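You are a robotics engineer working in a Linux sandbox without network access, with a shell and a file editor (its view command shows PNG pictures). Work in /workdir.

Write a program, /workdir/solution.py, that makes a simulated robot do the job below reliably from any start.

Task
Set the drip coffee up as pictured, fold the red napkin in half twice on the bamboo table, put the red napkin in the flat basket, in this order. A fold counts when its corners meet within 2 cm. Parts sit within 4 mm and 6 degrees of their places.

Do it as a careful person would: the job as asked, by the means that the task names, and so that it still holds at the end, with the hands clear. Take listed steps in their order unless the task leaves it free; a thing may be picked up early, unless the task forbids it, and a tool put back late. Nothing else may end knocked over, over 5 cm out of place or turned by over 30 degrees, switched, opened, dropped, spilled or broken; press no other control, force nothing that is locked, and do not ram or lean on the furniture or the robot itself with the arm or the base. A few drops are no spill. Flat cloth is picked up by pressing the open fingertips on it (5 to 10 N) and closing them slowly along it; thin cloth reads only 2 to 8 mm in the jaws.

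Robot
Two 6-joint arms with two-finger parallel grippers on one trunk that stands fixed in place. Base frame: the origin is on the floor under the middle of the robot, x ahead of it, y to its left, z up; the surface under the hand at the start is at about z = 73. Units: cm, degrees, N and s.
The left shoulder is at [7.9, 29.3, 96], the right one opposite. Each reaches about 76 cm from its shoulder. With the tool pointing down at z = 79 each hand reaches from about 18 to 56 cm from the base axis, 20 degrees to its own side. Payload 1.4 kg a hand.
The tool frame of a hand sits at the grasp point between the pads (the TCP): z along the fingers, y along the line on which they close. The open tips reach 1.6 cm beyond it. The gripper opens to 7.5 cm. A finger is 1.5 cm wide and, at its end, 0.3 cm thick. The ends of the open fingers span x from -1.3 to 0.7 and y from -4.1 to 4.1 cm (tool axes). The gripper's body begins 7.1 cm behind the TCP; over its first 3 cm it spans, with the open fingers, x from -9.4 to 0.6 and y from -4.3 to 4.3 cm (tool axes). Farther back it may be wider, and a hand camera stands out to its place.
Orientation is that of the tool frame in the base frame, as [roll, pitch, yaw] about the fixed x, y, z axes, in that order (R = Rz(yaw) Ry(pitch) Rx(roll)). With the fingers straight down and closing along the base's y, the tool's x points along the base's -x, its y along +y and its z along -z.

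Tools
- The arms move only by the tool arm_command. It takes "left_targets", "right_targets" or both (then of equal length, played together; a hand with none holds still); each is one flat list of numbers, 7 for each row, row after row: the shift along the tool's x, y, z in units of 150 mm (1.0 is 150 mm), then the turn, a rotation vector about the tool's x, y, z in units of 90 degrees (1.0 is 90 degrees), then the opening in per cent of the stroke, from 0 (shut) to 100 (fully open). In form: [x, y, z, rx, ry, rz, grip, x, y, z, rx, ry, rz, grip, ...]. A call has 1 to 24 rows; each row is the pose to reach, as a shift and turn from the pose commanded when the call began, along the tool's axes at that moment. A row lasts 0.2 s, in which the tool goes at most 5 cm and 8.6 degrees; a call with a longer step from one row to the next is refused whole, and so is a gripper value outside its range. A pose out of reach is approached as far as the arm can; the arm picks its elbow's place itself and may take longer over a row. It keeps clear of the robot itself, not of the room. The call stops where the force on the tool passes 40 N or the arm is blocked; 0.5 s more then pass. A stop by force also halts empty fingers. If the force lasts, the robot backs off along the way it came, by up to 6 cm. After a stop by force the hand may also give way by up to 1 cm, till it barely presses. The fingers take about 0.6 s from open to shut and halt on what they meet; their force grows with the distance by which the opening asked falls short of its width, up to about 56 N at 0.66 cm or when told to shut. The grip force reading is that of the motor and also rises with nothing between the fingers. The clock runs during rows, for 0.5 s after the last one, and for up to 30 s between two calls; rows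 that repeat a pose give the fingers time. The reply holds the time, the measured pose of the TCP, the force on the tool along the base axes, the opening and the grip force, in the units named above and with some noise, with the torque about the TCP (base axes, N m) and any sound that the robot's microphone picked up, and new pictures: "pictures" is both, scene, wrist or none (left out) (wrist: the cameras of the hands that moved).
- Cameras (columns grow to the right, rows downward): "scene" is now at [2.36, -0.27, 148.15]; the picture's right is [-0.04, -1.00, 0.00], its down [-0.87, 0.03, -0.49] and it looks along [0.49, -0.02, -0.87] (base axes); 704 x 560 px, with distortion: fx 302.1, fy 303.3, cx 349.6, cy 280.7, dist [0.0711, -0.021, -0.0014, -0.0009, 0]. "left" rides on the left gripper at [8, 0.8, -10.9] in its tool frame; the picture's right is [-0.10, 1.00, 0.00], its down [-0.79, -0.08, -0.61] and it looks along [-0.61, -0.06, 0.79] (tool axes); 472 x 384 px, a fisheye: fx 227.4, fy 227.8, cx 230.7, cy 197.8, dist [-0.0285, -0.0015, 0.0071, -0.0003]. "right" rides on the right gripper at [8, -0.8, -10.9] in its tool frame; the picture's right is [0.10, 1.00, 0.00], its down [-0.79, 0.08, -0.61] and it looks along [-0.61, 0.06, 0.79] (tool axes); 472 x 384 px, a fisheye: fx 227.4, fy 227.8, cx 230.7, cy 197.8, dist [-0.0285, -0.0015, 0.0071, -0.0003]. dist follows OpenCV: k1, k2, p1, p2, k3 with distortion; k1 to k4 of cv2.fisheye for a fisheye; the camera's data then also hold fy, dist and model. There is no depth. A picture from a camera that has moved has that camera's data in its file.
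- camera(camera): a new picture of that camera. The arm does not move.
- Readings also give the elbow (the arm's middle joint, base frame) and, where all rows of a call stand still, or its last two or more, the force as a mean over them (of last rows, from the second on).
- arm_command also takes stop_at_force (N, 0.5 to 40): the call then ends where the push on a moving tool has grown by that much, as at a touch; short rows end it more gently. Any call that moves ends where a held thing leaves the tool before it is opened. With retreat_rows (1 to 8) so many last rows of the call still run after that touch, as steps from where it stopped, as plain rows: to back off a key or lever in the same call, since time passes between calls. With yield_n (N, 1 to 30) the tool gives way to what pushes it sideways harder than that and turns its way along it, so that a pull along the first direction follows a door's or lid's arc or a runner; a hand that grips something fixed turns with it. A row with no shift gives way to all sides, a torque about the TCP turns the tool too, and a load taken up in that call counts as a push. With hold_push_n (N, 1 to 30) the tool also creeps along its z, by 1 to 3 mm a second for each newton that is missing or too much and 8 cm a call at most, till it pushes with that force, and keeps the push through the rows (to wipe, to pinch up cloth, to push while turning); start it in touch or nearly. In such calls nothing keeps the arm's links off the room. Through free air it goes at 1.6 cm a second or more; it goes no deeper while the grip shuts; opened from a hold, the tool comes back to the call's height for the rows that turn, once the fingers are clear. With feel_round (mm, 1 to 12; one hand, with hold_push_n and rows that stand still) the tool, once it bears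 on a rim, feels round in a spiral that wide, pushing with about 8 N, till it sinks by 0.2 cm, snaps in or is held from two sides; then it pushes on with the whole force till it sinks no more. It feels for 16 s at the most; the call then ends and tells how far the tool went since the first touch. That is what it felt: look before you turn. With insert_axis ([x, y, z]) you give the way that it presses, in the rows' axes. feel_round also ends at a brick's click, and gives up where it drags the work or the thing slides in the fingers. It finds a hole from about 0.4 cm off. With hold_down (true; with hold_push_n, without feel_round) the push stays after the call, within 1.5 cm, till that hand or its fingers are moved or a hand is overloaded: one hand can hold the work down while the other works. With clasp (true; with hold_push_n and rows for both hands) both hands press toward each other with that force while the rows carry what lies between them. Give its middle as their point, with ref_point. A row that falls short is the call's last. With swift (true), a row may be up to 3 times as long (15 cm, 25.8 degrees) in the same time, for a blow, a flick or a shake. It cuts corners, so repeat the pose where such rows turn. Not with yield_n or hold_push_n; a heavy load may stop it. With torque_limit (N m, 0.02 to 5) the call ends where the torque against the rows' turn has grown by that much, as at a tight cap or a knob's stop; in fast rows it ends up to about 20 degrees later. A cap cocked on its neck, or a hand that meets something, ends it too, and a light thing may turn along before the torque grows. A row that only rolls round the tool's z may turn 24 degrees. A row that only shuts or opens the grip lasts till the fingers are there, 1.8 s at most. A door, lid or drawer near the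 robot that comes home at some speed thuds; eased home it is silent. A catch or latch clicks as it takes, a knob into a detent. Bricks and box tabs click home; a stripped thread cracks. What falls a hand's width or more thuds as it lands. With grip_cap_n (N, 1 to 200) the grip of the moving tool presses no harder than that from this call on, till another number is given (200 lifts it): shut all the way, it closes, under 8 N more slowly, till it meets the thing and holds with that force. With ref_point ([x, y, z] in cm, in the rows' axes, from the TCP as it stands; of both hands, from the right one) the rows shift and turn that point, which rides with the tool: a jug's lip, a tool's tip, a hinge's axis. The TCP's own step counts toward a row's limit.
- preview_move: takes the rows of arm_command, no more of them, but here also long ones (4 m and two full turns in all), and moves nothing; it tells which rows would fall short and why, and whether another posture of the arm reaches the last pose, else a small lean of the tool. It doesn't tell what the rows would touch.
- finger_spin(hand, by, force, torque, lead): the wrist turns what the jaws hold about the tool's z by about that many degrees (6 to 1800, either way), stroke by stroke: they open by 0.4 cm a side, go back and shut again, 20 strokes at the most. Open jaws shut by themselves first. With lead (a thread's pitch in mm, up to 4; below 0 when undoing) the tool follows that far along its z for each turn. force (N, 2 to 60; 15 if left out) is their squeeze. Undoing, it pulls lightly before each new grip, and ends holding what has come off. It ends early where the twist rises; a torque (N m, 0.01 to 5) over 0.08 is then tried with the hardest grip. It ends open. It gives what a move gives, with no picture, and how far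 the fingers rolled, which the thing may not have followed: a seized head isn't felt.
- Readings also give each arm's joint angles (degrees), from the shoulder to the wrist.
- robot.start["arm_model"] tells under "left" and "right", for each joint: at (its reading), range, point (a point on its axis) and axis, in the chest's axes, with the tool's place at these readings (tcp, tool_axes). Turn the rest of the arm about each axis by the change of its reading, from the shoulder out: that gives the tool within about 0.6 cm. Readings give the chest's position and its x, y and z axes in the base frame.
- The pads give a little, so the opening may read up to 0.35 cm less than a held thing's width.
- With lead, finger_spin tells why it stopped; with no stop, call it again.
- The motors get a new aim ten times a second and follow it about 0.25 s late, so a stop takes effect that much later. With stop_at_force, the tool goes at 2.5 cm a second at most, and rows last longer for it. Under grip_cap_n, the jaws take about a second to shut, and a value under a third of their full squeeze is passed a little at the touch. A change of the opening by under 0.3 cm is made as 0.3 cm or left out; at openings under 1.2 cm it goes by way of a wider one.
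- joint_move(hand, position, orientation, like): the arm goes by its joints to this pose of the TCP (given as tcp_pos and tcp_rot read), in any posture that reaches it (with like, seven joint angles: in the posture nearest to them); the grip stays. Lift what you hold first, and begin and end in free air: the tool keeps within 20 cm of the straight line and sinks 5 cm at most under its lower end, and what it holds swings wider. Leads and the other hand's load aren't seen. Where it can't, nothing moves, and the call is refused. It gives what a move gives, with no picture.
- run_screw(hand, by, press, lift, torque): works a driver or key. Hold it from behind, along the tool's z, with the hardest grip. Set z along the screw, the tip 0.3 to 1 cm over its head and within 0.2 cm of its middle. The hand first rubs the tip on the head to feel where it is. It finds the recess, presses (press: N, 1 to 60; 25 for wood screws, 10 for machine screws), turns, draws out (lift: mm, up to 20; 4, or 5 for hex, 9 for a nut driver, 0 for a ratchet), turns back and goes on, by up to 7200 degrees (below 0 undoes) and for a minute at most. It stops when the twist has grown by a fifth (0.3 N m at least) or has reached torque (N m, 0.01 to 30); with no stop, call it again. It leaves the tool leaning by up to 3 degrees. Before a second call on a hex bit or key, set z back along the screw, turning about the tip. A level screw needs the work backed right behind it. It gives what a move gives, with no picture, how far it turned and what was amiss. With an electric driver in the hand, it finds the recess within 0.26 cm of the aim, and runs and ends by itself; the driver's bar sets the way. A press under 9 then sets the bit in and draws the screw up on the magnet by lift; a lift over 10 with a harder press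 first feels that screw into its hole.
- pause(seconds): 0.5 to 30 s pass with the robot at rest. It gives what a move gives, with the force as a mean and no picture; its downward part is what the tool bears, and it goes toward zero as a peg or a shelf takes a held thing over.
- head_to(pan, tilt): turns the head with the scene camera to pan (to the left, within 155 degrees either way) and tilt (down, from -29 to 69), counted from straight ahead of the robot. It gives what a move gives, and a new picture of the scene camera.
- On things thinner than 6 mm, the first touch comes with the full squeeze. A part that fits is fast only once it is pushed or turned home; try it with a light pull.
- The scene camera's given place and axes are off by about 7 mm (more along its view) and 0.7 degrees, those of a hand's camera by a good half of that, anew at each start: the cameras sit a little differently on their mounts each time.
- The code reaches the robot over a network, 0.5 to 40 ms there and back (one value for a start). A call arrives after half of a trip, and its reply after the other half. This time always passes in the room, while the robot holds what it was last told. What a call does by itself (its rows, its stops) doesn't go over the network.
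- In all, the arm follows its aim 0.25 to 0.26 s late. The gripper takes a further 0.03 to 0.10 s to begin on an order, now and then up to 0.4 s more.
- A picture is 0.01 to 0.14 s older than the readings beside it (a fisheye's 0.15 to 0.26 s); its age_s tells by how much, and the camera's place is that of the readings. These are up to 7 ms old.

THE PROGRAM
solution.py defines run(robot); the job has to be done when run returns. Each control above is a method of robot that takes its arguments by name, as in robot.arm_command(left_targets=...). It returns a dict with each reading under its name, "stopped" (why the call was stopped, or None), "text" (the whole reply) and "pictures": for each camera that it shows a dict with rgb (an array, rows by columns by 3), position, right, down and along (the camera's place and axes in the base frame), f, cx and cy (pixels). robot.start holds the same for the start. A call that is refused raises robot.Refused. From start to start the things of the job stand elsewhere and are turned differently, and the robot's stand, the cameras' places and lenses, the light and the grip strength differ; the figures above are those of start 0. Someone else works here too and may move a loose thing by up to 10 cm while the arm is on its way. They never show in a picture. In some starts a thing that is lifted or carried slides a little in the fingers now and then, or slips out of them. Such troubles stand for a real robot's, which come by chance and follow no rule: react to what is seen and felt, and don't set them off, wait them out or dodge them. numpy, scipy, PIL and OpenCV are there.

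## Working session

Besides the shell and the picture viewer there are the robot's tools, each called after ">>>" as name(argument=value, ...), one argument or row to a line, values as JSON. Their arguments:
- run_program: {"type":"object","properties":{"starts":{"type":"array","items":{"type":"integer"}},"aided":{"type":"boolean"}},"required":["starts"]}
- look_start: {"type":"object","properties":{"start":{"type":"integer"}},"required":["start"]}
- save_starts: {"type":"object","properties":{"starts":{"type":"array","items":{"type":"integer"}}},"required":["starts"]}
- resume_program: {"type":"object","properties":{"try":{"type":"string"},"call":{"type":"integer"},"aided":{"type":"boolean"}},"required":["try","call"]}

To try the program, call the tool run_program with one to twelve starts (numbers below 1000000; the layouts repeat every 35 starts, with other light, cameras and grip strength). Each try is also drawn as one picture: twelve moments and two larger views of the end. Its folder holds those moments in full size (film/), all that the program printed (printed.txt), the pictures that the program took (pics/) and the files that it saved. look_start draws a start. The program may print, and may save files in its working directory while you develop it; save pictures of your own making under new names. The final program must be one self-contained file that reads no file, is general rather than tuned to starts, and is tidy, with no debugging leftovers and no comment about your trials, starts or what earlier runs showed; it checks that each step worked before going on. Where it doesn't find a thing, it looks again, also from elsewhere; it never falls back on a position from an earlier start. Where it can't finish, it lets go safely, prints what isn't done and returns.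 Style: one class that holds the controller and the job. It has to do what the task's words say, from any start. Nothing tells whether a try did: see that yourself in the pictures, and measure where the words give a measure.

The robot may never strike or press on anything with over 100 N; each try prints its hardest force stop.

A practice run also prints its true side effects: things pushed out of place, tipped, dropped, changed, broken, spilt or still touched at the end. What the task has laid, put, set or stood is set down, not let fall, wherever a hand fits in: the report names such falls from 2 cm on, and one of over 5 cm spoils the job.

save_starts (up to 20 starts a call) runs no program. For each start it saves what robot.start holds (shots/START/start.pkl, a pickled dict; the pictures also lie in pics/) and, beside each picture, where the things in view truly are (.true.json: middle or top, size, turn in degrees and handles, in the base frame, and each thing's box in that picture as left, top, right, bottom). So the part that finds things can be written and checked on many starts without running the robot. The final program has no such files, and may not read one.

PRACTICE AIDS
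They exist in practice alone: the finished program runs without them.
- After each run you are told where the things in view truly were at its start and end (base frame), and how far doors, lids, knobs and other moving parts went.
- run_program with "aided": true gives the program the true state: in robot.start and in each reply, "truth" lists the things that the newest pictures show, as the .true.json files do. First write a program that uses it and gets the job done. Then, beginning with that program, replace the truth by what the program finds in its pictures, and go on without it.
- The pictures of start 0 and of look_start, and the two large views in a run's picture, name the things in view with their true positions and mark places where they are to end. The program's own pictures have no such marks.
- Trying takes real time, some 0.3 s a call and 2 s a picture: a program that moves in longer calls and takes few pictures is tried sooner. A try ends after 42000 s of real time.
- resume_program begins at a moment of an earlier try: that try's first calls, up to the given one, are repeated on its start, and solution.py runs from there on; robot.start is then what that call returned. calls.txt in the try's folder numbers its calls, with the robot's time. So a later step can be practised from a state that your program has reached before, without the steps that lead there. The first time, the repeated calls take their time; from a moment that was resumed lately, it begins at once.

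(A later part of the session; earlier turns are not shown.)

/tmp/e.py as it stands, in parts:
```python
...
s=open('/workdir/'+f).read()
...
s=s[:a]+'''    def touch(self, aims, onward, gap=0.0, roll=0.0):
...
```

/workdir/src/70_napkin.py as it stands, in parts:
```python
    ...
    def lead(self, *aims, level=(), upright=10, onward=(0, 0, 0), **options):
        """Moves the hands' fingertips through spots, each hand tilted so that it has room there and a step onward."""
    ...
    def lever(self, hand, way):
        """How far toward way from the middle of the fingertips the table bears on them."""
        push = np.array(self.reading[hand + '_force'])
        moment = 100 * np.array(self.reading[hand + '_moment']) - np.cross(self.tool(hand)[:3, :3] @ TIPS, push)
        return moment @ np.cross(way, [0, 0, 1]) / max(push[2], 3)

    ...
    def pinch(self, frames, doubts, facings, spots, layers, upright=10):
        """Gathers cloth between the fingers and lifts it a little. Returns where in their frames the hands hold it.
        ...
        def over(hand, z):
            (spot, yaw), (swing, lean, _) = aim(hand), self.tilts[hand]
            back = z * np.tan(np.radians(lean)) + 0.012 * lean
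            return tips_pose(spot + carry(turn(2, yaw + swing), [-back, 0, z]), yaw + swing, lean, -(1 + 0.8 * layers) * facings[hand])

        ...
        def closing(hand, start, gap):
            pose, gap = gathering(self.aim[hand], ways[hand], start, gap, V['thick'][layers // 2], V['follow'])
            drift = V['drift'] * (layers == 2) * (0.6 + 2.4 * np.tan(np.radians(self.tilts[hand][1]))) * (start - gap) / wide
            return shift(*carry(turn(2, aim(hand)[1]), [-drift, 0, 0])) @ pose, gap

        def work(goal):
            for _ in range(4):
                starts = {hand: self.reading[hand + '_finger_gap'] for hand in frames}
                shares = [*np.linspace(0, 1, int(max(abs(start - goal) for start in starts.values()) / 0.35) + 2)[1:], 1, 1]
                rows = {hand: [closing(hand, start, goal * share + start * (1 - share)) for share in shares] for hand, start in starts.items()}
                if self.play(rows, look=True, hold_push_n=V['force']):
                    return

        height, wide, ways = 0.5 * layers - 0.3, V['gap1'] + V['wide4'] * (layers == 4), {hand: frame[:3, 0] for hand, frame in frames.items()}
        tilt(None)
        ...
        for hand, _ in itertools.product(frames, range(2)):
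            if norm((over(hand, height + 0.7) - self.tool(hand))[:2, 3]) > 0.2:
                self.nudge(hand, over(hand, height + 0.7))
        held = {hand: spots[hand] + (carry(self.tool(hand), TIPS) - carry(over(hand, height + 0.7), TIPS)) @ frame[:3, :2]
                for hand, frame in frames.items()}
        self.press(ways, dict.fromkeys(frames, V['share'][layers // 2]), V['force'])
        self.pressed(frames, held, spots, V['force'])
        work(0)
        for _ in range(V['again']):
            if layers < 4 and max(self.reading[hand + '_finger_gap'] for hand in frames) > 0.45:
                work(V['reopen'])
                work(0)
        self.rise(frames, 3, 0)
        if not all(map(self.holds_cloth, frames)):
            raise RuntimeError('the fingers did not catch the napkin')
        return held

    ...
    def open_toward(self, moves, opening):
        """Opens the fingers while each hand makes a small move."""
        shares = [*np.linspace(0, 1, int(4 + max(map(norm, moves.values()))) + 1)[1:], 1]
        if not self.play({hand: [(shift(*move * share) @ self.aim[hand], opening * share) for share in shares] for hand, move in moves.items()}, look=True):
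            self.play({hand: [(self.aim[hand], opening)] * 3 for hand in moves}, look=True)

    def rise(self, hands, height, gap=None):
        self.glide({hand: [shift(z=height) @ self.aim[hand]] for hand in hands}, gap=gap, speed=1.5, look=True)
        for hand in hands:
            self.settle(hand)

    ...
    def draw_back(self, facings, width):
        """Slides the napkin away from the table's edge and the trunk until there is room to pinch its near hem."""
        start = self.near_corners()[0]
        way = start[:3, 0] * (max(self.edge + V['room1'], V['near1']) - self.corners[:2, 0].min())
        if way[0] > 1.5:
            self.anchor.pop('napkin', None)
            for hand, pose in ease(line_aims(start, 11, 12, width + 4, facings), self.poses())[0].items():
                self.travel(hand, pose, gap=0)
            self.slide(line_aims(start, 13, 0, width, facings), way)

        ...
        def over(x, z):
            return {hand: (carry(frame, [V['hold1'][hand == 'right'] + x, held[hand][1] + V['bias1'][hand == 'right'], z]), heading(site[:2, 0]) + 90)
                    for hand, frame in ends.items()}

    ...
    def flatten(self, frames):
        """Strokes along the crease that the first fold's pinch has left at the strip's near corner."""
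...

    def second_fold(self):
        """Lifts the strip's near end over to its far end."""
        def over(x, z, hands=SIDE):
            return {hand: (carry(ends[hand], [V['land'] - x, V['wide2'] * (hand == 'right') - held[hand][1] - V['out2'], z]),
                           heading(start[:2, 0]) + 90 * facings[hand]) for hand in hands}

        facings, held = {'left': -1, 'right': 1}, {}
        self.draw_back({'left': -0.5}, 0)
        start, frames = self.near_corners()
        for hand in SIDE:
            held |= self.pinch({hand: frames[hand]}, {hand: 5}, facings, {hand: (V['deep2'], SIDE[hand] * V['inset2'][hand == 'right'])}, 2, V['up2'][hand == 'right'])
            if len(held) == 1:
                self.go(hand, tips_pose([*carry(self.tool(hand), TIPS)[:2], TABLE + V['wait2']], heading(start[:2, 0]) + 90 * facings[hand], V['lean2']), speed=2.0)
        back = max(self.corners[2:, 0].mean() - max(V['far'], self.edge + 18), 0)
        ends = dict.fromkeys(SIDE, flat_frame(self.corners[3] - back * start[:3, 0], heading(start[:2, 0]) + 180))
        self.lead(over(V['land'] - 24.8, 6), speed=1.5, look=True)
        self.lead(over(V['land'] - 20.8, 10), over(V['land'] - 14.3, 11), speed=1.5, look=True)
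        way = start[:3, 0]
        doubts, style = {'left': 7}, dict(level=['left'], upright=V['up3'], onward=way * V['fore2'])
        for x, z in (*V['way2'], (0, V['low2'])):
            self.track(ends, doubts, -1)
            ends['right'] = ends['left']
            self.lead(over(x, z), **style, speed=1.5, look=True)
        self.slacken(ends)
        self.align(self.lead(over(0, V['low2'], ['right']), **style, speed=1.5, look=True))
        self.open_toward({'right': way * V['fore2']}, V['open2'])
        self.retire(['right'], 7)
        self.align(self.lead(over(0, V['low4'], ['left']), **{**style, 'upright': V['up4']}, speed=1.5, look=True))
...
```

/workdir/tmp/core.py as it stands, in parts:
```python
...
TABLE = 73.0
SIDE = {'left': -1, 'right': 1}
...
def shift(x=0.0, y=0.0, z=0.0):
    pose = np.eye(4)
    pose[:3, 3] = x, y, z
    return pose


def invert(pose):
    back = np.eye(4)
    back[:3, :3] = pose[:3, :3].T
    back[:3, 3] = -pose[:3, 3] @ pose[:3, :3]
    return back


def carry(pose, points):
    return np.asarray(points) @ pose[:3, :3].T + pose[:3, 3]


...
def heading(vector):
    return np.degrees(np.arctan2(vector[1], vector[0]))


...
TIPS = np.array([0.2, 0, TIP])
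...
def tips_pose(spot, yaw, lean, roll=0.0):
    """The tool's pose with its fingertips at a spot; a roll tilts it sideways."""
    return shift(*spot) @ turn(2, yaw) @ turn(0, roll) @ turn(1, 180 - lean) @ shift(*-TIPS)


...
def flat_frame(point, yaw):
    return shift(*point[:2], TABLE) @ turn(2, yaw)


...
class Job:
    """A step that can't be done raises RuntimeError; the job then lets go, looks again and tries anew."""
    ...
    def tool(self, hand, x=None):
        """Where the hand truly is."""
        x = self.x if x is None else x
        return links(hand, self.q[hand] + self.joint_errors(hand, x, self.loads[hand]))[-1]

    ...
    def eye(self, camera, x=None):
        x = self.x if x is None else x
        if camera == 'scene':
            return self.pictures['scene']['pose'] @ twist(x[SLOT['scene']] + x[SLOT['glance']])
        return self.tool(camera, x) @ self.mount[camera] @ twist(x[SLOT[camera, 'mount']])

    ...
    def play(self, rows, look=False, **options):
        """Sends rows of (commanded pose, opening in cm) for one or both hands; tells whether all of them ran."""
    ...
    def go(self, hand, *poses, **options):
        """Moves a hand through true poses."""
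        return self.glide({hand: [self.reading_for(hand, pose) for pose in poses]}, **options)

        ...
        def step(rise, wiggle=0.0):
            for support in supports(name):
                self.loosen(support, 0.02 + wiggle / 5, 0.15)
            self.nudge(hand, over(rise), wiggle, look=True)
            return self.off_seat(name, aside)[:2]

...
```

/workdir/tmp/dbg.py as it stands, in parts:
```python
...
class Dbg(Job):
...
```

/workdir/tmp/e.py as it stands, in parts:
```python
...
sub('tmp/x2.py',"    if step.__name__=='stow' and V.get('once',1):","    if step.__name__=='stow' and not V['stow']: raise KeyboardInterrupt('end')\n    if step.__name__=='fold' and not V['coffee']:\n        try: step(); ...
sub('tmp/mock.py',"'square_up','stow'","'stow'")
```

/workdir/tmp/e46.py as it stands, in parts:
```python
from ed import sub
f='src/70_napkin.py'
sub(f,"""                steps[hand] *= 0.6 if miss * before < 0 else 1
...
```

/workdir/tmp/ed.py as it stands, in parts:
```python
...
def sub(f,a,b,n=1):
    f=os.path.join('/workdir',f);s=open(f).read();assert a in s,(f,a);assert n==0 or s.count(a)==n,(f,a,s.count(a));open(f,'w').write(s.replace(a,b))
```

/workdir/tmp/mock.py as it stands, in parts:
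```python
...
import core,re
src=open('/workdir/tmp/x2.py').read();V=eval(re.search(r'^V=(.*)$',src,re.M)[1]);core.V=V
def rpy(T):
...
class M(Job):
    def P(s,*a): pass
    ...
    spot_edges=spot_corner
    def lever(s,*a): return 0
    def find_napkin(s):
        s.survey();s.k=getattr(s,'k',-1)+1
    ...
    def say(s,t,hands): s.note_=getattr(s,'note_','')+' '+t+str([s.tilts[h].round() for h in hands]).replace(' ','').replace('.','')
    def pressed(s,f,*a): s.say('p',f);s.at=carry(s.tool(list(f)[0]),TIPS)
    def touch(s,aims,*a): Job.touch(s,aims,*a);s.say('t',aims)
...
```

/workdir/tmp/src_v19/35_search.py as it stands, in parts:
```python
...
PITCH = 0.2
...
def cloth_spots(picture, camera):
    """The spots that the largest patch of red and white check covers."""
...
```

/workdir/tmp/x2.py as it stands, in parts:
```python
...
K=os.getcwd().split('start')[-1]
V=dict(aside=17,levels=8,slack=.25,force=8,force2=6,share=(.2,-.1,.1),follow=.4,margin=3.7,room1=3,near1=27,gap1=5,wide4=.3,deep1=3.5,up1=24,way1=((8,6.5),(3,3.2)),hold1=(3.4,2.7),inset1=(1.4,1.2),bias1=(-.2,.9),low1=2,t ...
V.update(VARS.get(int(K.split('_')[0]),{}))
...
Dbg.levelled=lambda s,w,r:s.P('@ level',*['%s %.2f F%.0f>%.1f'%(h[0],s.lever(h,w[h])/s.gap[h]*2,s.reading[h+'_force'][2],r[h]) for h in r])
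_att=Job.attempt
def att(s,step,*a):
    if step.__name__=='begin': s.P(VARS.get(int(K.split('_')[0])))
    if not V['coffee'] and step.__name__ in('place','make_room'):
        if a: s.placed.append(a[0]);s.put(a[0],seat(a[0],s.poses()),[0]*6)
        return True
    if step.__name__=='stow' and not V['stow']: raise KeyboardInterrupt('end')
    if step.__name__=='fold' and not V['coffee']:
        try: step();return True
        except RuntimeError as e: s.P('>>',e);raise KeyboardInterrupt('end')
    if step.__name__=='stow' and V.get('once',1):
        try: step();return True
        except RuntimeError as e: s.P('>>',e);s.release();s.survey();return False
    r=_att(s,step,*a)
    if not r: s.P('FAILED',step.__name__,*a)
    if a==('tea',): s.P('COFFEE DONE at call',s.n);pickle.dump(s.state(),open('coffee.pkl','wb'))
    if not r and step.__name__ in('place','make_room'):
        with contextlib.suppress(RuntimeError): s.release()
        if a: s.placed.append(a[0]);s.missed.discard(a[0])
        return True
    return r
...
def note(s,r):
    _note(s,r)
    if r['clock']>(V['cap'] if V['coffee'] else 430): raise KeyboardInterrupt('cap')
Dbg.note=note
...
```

View /workdir/tmp/a.png

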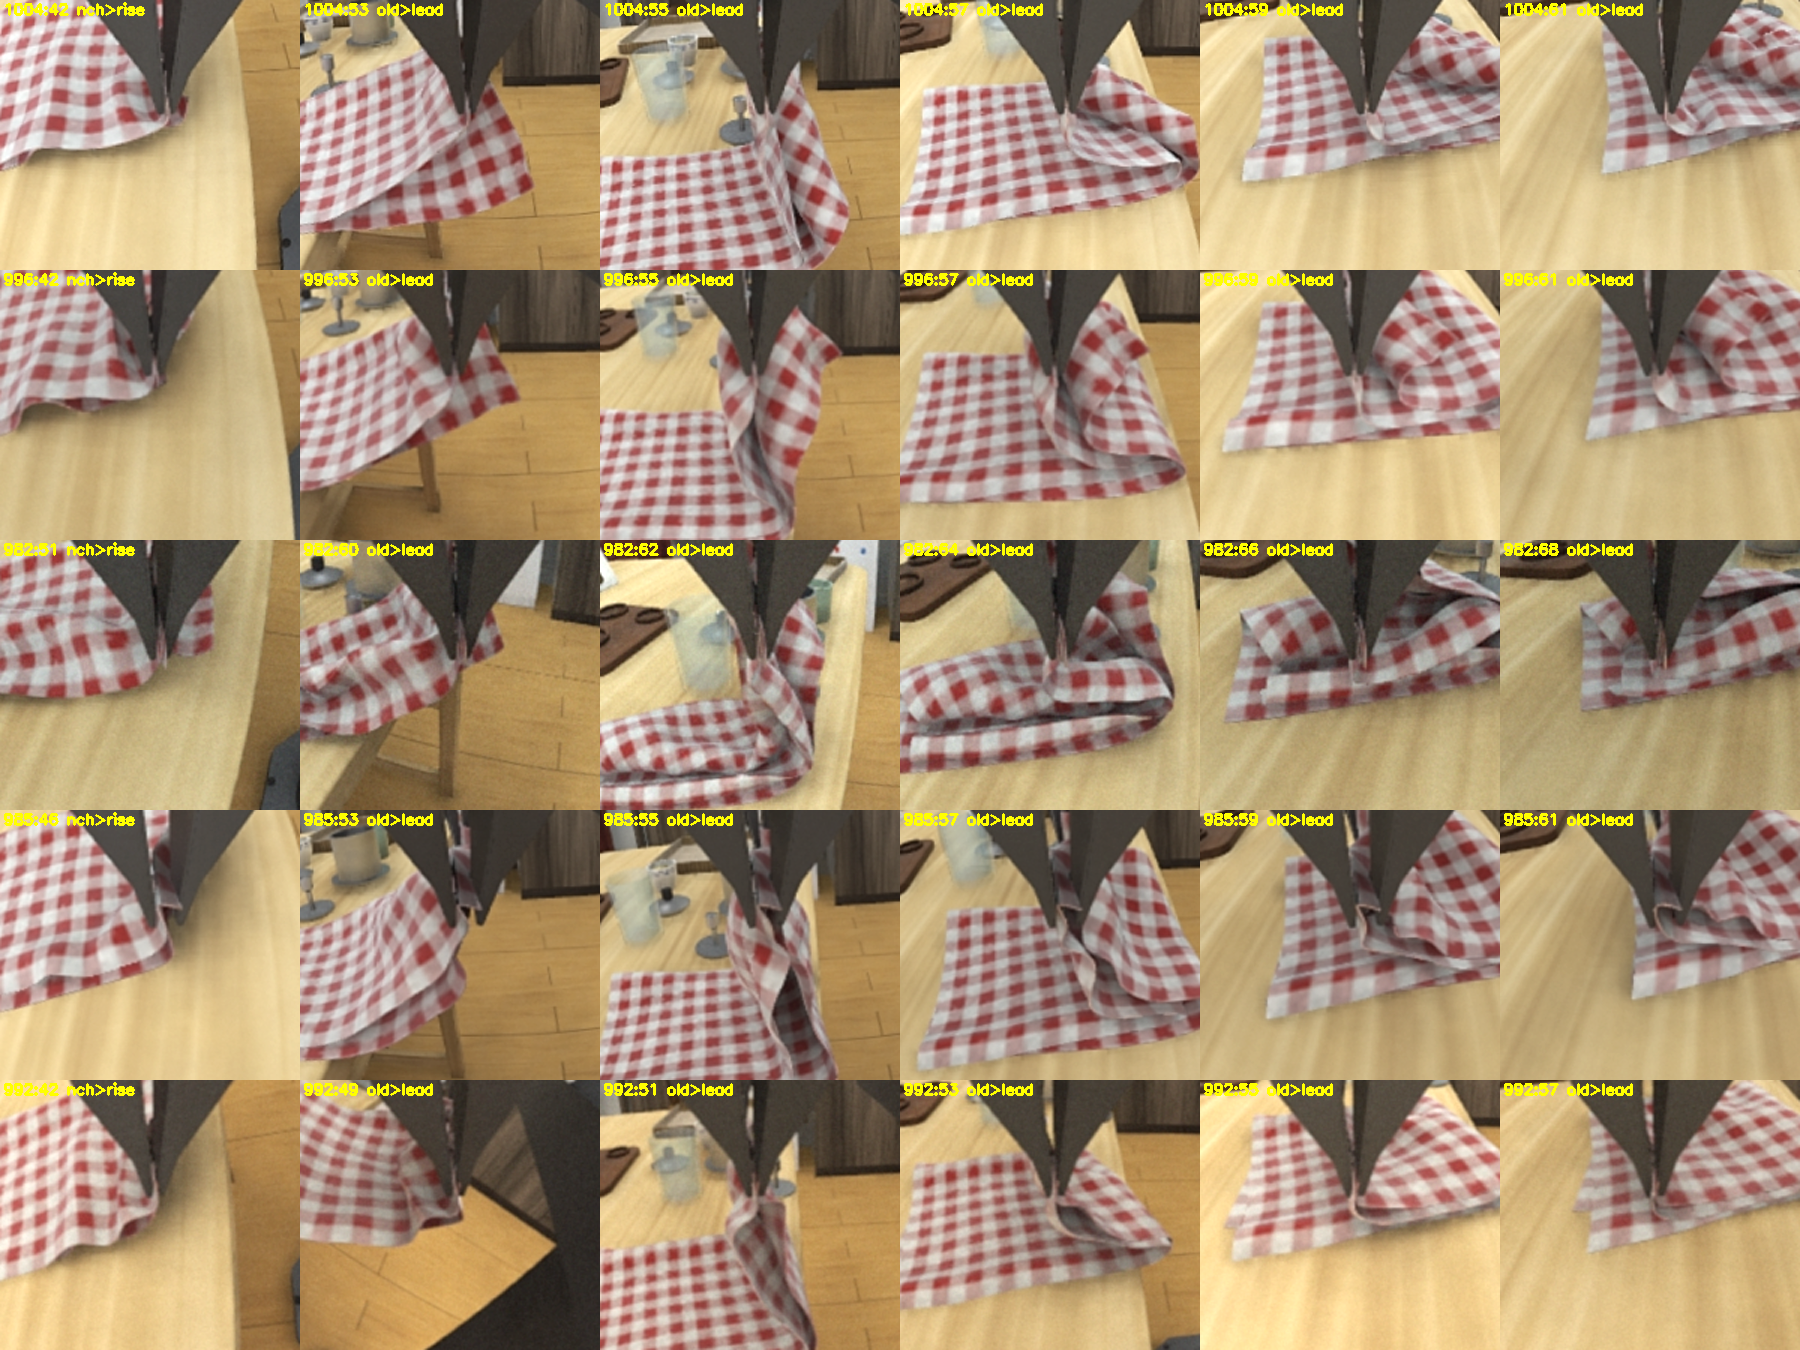

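```bash
cd /workdir && sed -n '/def cloth_spots/,/^def /p' src/35_search.py src/30_vision.py | head -40
cd tmp && cat > e47.py <<'EOF'
from ed import sub
f='src/70_napkin.py'
sub(f,"""        work(0)
        for _ in range(V['again']):
            if layers < 4 and max(self.reading[hand + '_finger_gap'] for hand in frames) > 0.45:
                work(V['reopen'])
                work(0)
""","""        for _ in range(4):
            starts = {hand: self.reading[hand + '_finger_gap'] for hand in frames}
            shares = [*np.linspace(1, 0, int(max(starts.values()) / 0.35) + 2)[1:], 0, 0]
            if self.play({hand: [closing(hand, start, start * share) for share in shares] for hand, start in starts.items()}, look=True, hold_push_n=V['force']):
                break
""")
sub(f,"""
        def work(goal):
            for _ in range(4):
                starts = {hand: self.reading[hand + '_finger_gap'] for hand in frames}
                shares = [*np.linspace(0, 1, int(max(abs(start - goal) for start in starts.values()) / 0.35) + 2)[1:], 1, 1]
                rows = {hand: [closing(hand, start, goal * share + start * (1 - share)) for share in shares] for hand, start in starts.items()}
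                if self.play(rows, look=True, hold_push_n=V['force']):
                    return
""","")
sub(f,"""    def second_fold(self):
""","""    def left_behind(self, frame):
        \"\"\"The area of cloth under and behind the left hand's lifted fingers; frame has its x into the cloth.\"\"\"
        under = flat_frame(carry(self.tool('left'), TIPS), heading(frame[:2, 0]))
        spots = carry(invert(under), cloth_spots(self.pictures['left'], self.eye('left')))
        return np.all(abs(spots[:, :2] - [-2.4, -1.5]) < [1.2, 2.5], axis=1).sum() * PITCH ** 2

    def take_open_corner(self, frame):
        \"\"\"Pinches the strip's two loose layers and lifts them to see that both are held; else it lays them flat again.\"\"\"
        frames, way = {'left': frame}, frame[:3, 0]
        held = self.pinch(frames, {'left': 5}, {'left': -1}, {'left': (V['deep2'], -V['inset2'][0])}, 2, V['up2'][0])
        low = self.tool('left')
        if self.reading['left_finger_gap'] < V['wedge']:
            self.go('left', shift(*way * V['try2'][0] + [0, 0, V['try2'][1]]) @ low, speed=1.5, look=True)
            both = self.left_behind(frame) < V['trail']
            if both:
                return held, low
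            self.go('left', low, speed=1.5)
        self.open_toward({'left': -way * V['fore1']}, V['open1'])
        self.rise(['left'], 6)
        self.flatten(frames)
        raise RuntimeError("the fingers did not catch both of the napkin's layers")

    def second_fold(self):
""")
sub(f,"""        facings, held = {'left': -1, 'right': 1}, {}
""","""        facings = {'left': -1, 'right': 1}
""")
sub(f,"""        for hand in SIDE:
            held |= self.pinch({hand: frames[hand]}, {hand: 5}, facings, {hand: (V['deep2'], SIDE[hand] * V['inset2'][hand == 'right'])}, 2, V['up2'][hand == 'right'])
            if len(held) == 1:
                self.go(hand, tips_pose([*carry(self.tool(hand), TIPS)[:2], TABLE + V['wait2']], heading(start[:2, 0]) + 90 * facings[hand], V['lean2']), speed=2.0)
""","""        held, low = self.take_open_corner(frames['left'])
        self.go('left', tips_pose([*carry(low, TIPS)[:2], TABLE + V['wait2']], heading(start[:2, 0]) - 90, V['lean2']), speed=2.0)
        held |= self.pinch({'right': frames['right']}, {'right': 5}, facings, {'right': (V['deep2'], V['inset2'][1])}, 2, V['up2'][1])
""")
sub(f,"""        self.lead(over(V['land'] - 24.8, 6), speed=1.5, look=True)
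        self.lead(over(V['land'] - 20.8, 10), over(V['land'] - 14.3, 11), speed=1.5, look=True)
        way = start[:3, 0]
        doubts, style = {'left': 7}, dict(level=['left'], upright=V['up3'], onward=way * V['fore2'])
""","""        way = start[:3, 0]
        doubts, style = {'left': 7}, dict(level=['left'], upright=V['up3'], onward=way * V['fore2'])
        self.lead(over(V['land'] - 24.8, 6), speed=1.5, look=True)
        self.lead(over(V['land'] - 20.8, 10), over(V['land'] - 14.3, 11), **style, speed=1.5, look=True)
""")
f='tmp/x2.py'
sub(f,"thick=(0,.3,.45),again=2,reopen=2.6,","thick=(0,.2,.45),wedge=.5,try2=(1,4),trail=.8,")
sub(f,"share=(.2,-.1,.1),follow=.4","share=(.2,0,.1),follow=.45")
sub(f,"up2=(6,13),up3=22","up2=(8,20),up3=4")
sub(f,"""    if step.__name__=='fold' and not V['coffee']:
        try: step();return True
        except RuntimeError as e: s.P('>>',e);raise KeyboardInterrupt('end')
""","""    if step.__name__=='fold' and not V['coffee']:
        for k in range(3):
            try: step();return True
            except RuntimeError as e:
                s.P('>>',e)
                if 'layers' not in str(e): break
        raise KeyboardInterrupt('end')
""")
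sub(f,"_att=Job.attempt","""def lb(s,f):
    a=Job.left_behind(s,f);s.P('@ behind %.2f'%a,'obs',s.nobs-1);return a
Dbg.left_behind=lb
_att=Job.attempt""")
sub(f,"else 430","else 340")
sub('tmp/mock.py',"    def lever(s,*a): return 0","    def lever(s,*a): return 0\n    left_behind=lever")
EOF
python3 e47.py && cat > vars.py <<'EOF'

A=dict(stow=0,bias1=(-.7,-.6),hold1=(2.7,3.0));B=dict(stow=0,bias1=(-.3,.8),hold1=(3.9,3.1))
VARS={k:A for k in range(1015,1050)}|{1036:B,1020:B,1039:B,1040:B}
EOF
cd .. && ./build.sh dbg vars x2 && cd tmp && sed -i "s/def pressed(s,f,\*a)/def track(s,f,d,side,*a):\n        if side<0: s.say('a',SIDE)\n        Job.track(s,f,d,side,*a)\n    def pressed(s,f,*a)/" mock.py && (python3 mock.py stow=0 16 7 5 > m1.txt &  python3 mock.py stow=0 21 27 25 > m2.txt; wait); cat m1.txt m2.txt
```

```text
def cloth_spots(picture, camera):
    """The spots that the largest patch of red and white check covers."""
    planes, clear = from_above(picture, camera)
    light, blue, red = np.moveaxis(planes, 2, 0)
    pink = (blue + 0.7 * red > 0.135) & (light + 1.5 * red > 0.35) & clear
    check = cv2.blur((pink & (red > 0.08)).astype(np.float32), (11, 11)) > 0.2
    mask = pink & (cv2.dilate(check.astype(np.uint8), np.ones((13, 13), np.uint8)) > 0)
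    count, labels = cv2.connectedComponents(mask.astype(np.uint8))
    return GRID[labels == 1 + np.argmax(np.bincount(labels[mask] - 1, minlength=1))] if count > 1 else GRID[:0, 0]


def cloth_corners(spots, yaw):
16 t130 n66  | first  at [53. 13.] th10 | secon room 0.3 retire>rise  p[[0,21,0],[0,21,0]] [[-20,39,0],[9,33,0]] t[[0,4,0]] p[[0,8,0]] p[[-0,20,0]] a[[0,7,0],[0,47,0]] a[[0,7,0],[0,47,0]] a[[0,7,0],[0,47,1]] [[0,47,1]] [[0,6,0]] t[[0,4,0]]
7 t146 n72  | first  at [41. 10.] th10 | secon   t[[2,7,0],[-2,7,0]] p[[-0,11,0],[-0,11,0]] [[-18,17,0],[7,3,0]] t[[0,4,0]] p[[1,8,0]] p[[-0,20,0]] a[[-0,6,0],[-1,48,1]] a[[-0,6,0],[-1,48,1]] a[[-4,8,-0],[-14,48,4]] [[-23,45,5]] [[-0,6,0]] t[[0,4,0]]
5 t131 n66  | first  at [53. 13.] th10 | secon room 0.3 retire>rise  p[[0,21,0],[0,21,0]] [[-20,39,0],[9,33,0]] t[[0,4,0]] p[[0,8,0]] p[[-0,20,0]] a[[0,7,0],[0,47,0]] a[[0,7,0],[0,47,0]] a[[0,7,0],[0,47,1]] [[0,47,1]] [[0,6,0]] t[[0,4,0]]
21 t132 n66  | first  at [48. 15.] th10 | secon room 0.2 retire>rise  p[[-0,20,0],[-0,20,0]] [[-8,27,0],[7,22,0]] t[[0,4,0]] p[[0,8,0]] p[[-0,20,0]] a[[1,7,0],[1,47,-1]] a[[1,7,0],[1,48,-1]] a[[1,7,0],[1,48,-1]] [[-1,47,0]] [[-0,6,0]] t[[0,4,0]]
27 t131 n66  | first  at [53. 13.] th10 | secon room 0.3 retire>rise  p[[0,21,0],[0,21,0]] [[-20,39,-0],[9,33,0]] t[[0,4,0]] p[[0,8,0]] p[[-0,20,0]] a[[0,7,0],[0,47,0]] a[[0,7,0],[0,47,0]] a[[0,7,0],[0,47,1]] [[0,47,1]] [[0,6,0]] t[[0,4,0]]
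25 t131 n66  | first  at [53. 19.] th10 | secon   p[[0,21,0],[0,21,0]] [[-17,36,0],[8,34,0]] t[[0,4,0]] p[[0,8,0]] p[[-0,20,0]] a[[0,7,0],[0,47,0]] a[[0,7,0],[0,47,0]] a[[0,7,0],[0,47,1]] [[1,47,-4]] [[-0,6,0]] t[[0,4,0]]
```

```bash
cd /workdir; cat tmp/vars.py; cat tmp/x2.py; wc -l solution.py
```

```text
A=dict(stow=0,bias1=(-.7,-.6),hold1=(2.7,3.0));B=dict(stow=0,bias1=(-.3,.8),hold1=(3.9,3.1))
VARS={k:A for k in range(1015,1050)}|{1036:B,1020:B,1039:B,1040:B}

import os
K=os.getcwd().split('start')[-1]
V=dict(aside=17,levels=8,slack=.25,force=8,force2=6,share=(.2,0,.1),follow=.45,margin=3.7,room1=3,near1=27,gap1=5,wide4=.3,deep1=3.5,up1=24,way1=((8,6.5),(3,3.2)),hold1=(3.4,2.7),inset1=(1.4,1.2),bias1=(-.2,.9),low1=2,thick=(0,.2,.45),wedge=.5,try2=(1,4),trail=.8,up4=6,open1=3,fore1=.9,drift=.7,wide2=13.5,up2=(8,20),up3=4,wait2=1.3,lean2=44,out2=0,deep2=3.5,inset2=(1.0,1.2),far=47,land=3.1,low4=1.1,fore4=1.2,rise4=.3,open4=3.5,pat2=1,low2=1.6,way2=((-7,6.5),(-3,2.6)),open2=3,fore2=1.5,behind=6.9,past=.5,gap4=1.3,lift4=.2,follow4=.55,inset4=1.6,lean4=4,deep3=3.5,fore3=1,low3=2,open3=3.5,lean5=3,gap5=7,stages=2,force5=6,speed5=1.3,lane=10.5,yaw5=95,gate=19,high4=3.5,high5=6,speed3=1.2,end3=4.3,coffee=0,cap=860,stow=1)
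V.update(VARS.get(int(K.split('_')[0]),{}))
def tc(s): return np.array(s.truth['red napkin']['own_corners'])
_obs=Dbg.observe
def obs(s,c,p):
    r=_obs(s,c,p)
    if 'red napkin' in s.truth and 'tea' in s.placed:
        C=tc(s);s.P('    NAP',s.nobs-1,c[0],*(C-[0,0,73]),s.truth['red napkin'].get('lies_open'))
    return r
Dbg.observe=obs
def spot(s,hand,frame,side,within):
    f=Job.spot_corner(s,hand,frame,side,within);s.P('    hem',hand[0],within,'from',frame[:2,3],'by',f);return f
Dbg.spot_corner=spot
def pressed(s,frames,held,deep,force):
    Job.pressed(s,frames,held,deep,force)
    for h,f in frames.items():
        t=invert(f)@s.tool(h);s.P('@ pressed',h[0],'obs',s.nobs-1,'miss',held[h]-deep[h],'z %.2f'%carry(t,TIPS)[2],'roll %.1f'%(np.degrees(t[2,1])*np.sign(t[0,1])),s.tilts.get(h))
Dbg.pressed=pressed
Dbg.levelled=lambda s,w,r:s.P('@ level',*['%s %.2f F%.0f>%.1f'%(h[0],s.lever(h,w[h])/s.gap[h]*2,s.reading[h+'_force'][2],r[h]) for h in r])
def lb(s,f):
    a=Job.left_behind(s,f);s.P('@ behind %.2f'%a,'obs',s.nobs-1);return a
Dbg.left_behind=lb
_att=Job.attempt
def att(s,step,*a):
    if step.__name__=='begin': s.P(VARS.get(int(K.split('_')[0])))
    if not V['coffee'] and step.__name__ in('place','make_room'):
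        if a: s.placed.append(a[0]);s.put(a[0],seat(a[0],s.poses()),[0]*6)
        return True
    if step.__name__=='stow' and not V['stow']: raise KeyboardInterrupt('end')
    if step.__name__=='fold' and not V['coffee']:
        for k in range(3):
            try: step();return True
            except RuntimeError as e:
                s.P('>>',e)
                if 'layers' not in str(e): break
        raise KeyboardInterrupt('end')
    if step.__name__=='stow' and V.get('once',1):
        try: step();return True
        except RuntimeError as e: s.P('>>',e);s.release();s.survey();return False
    r=_att(s,step,*a)
    if not r: s.P('FAILED',step.__name__,*a)
    if a==('tea',): s.P('COFFEE DONE at call',s.n);pickle.dump(s.state(),open('coffee.pkl','wb'))
    if not r and step.__name__ in('place','make_room'):
        with contextlib.suppress(RuntimeError): s.release()
        if a: s.placed.append(a[0]);s.missed.discard(a[0])
        return True
    return r
Dbg.attempt=att
_note=Dbg.note
def note(s,r):
    _note(s,r)
    if r['clock']>(V['cap'] if V['coffee'] else 340): raise KeyboardInterrupt('cap')
Dbg.note=note
if not V['coffee']:
    def see(s,c,name): return None if name in s.placed else _see(s,c,name)
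    _see=Dbg.see;Dbg.see=see
1958 solution.py
```

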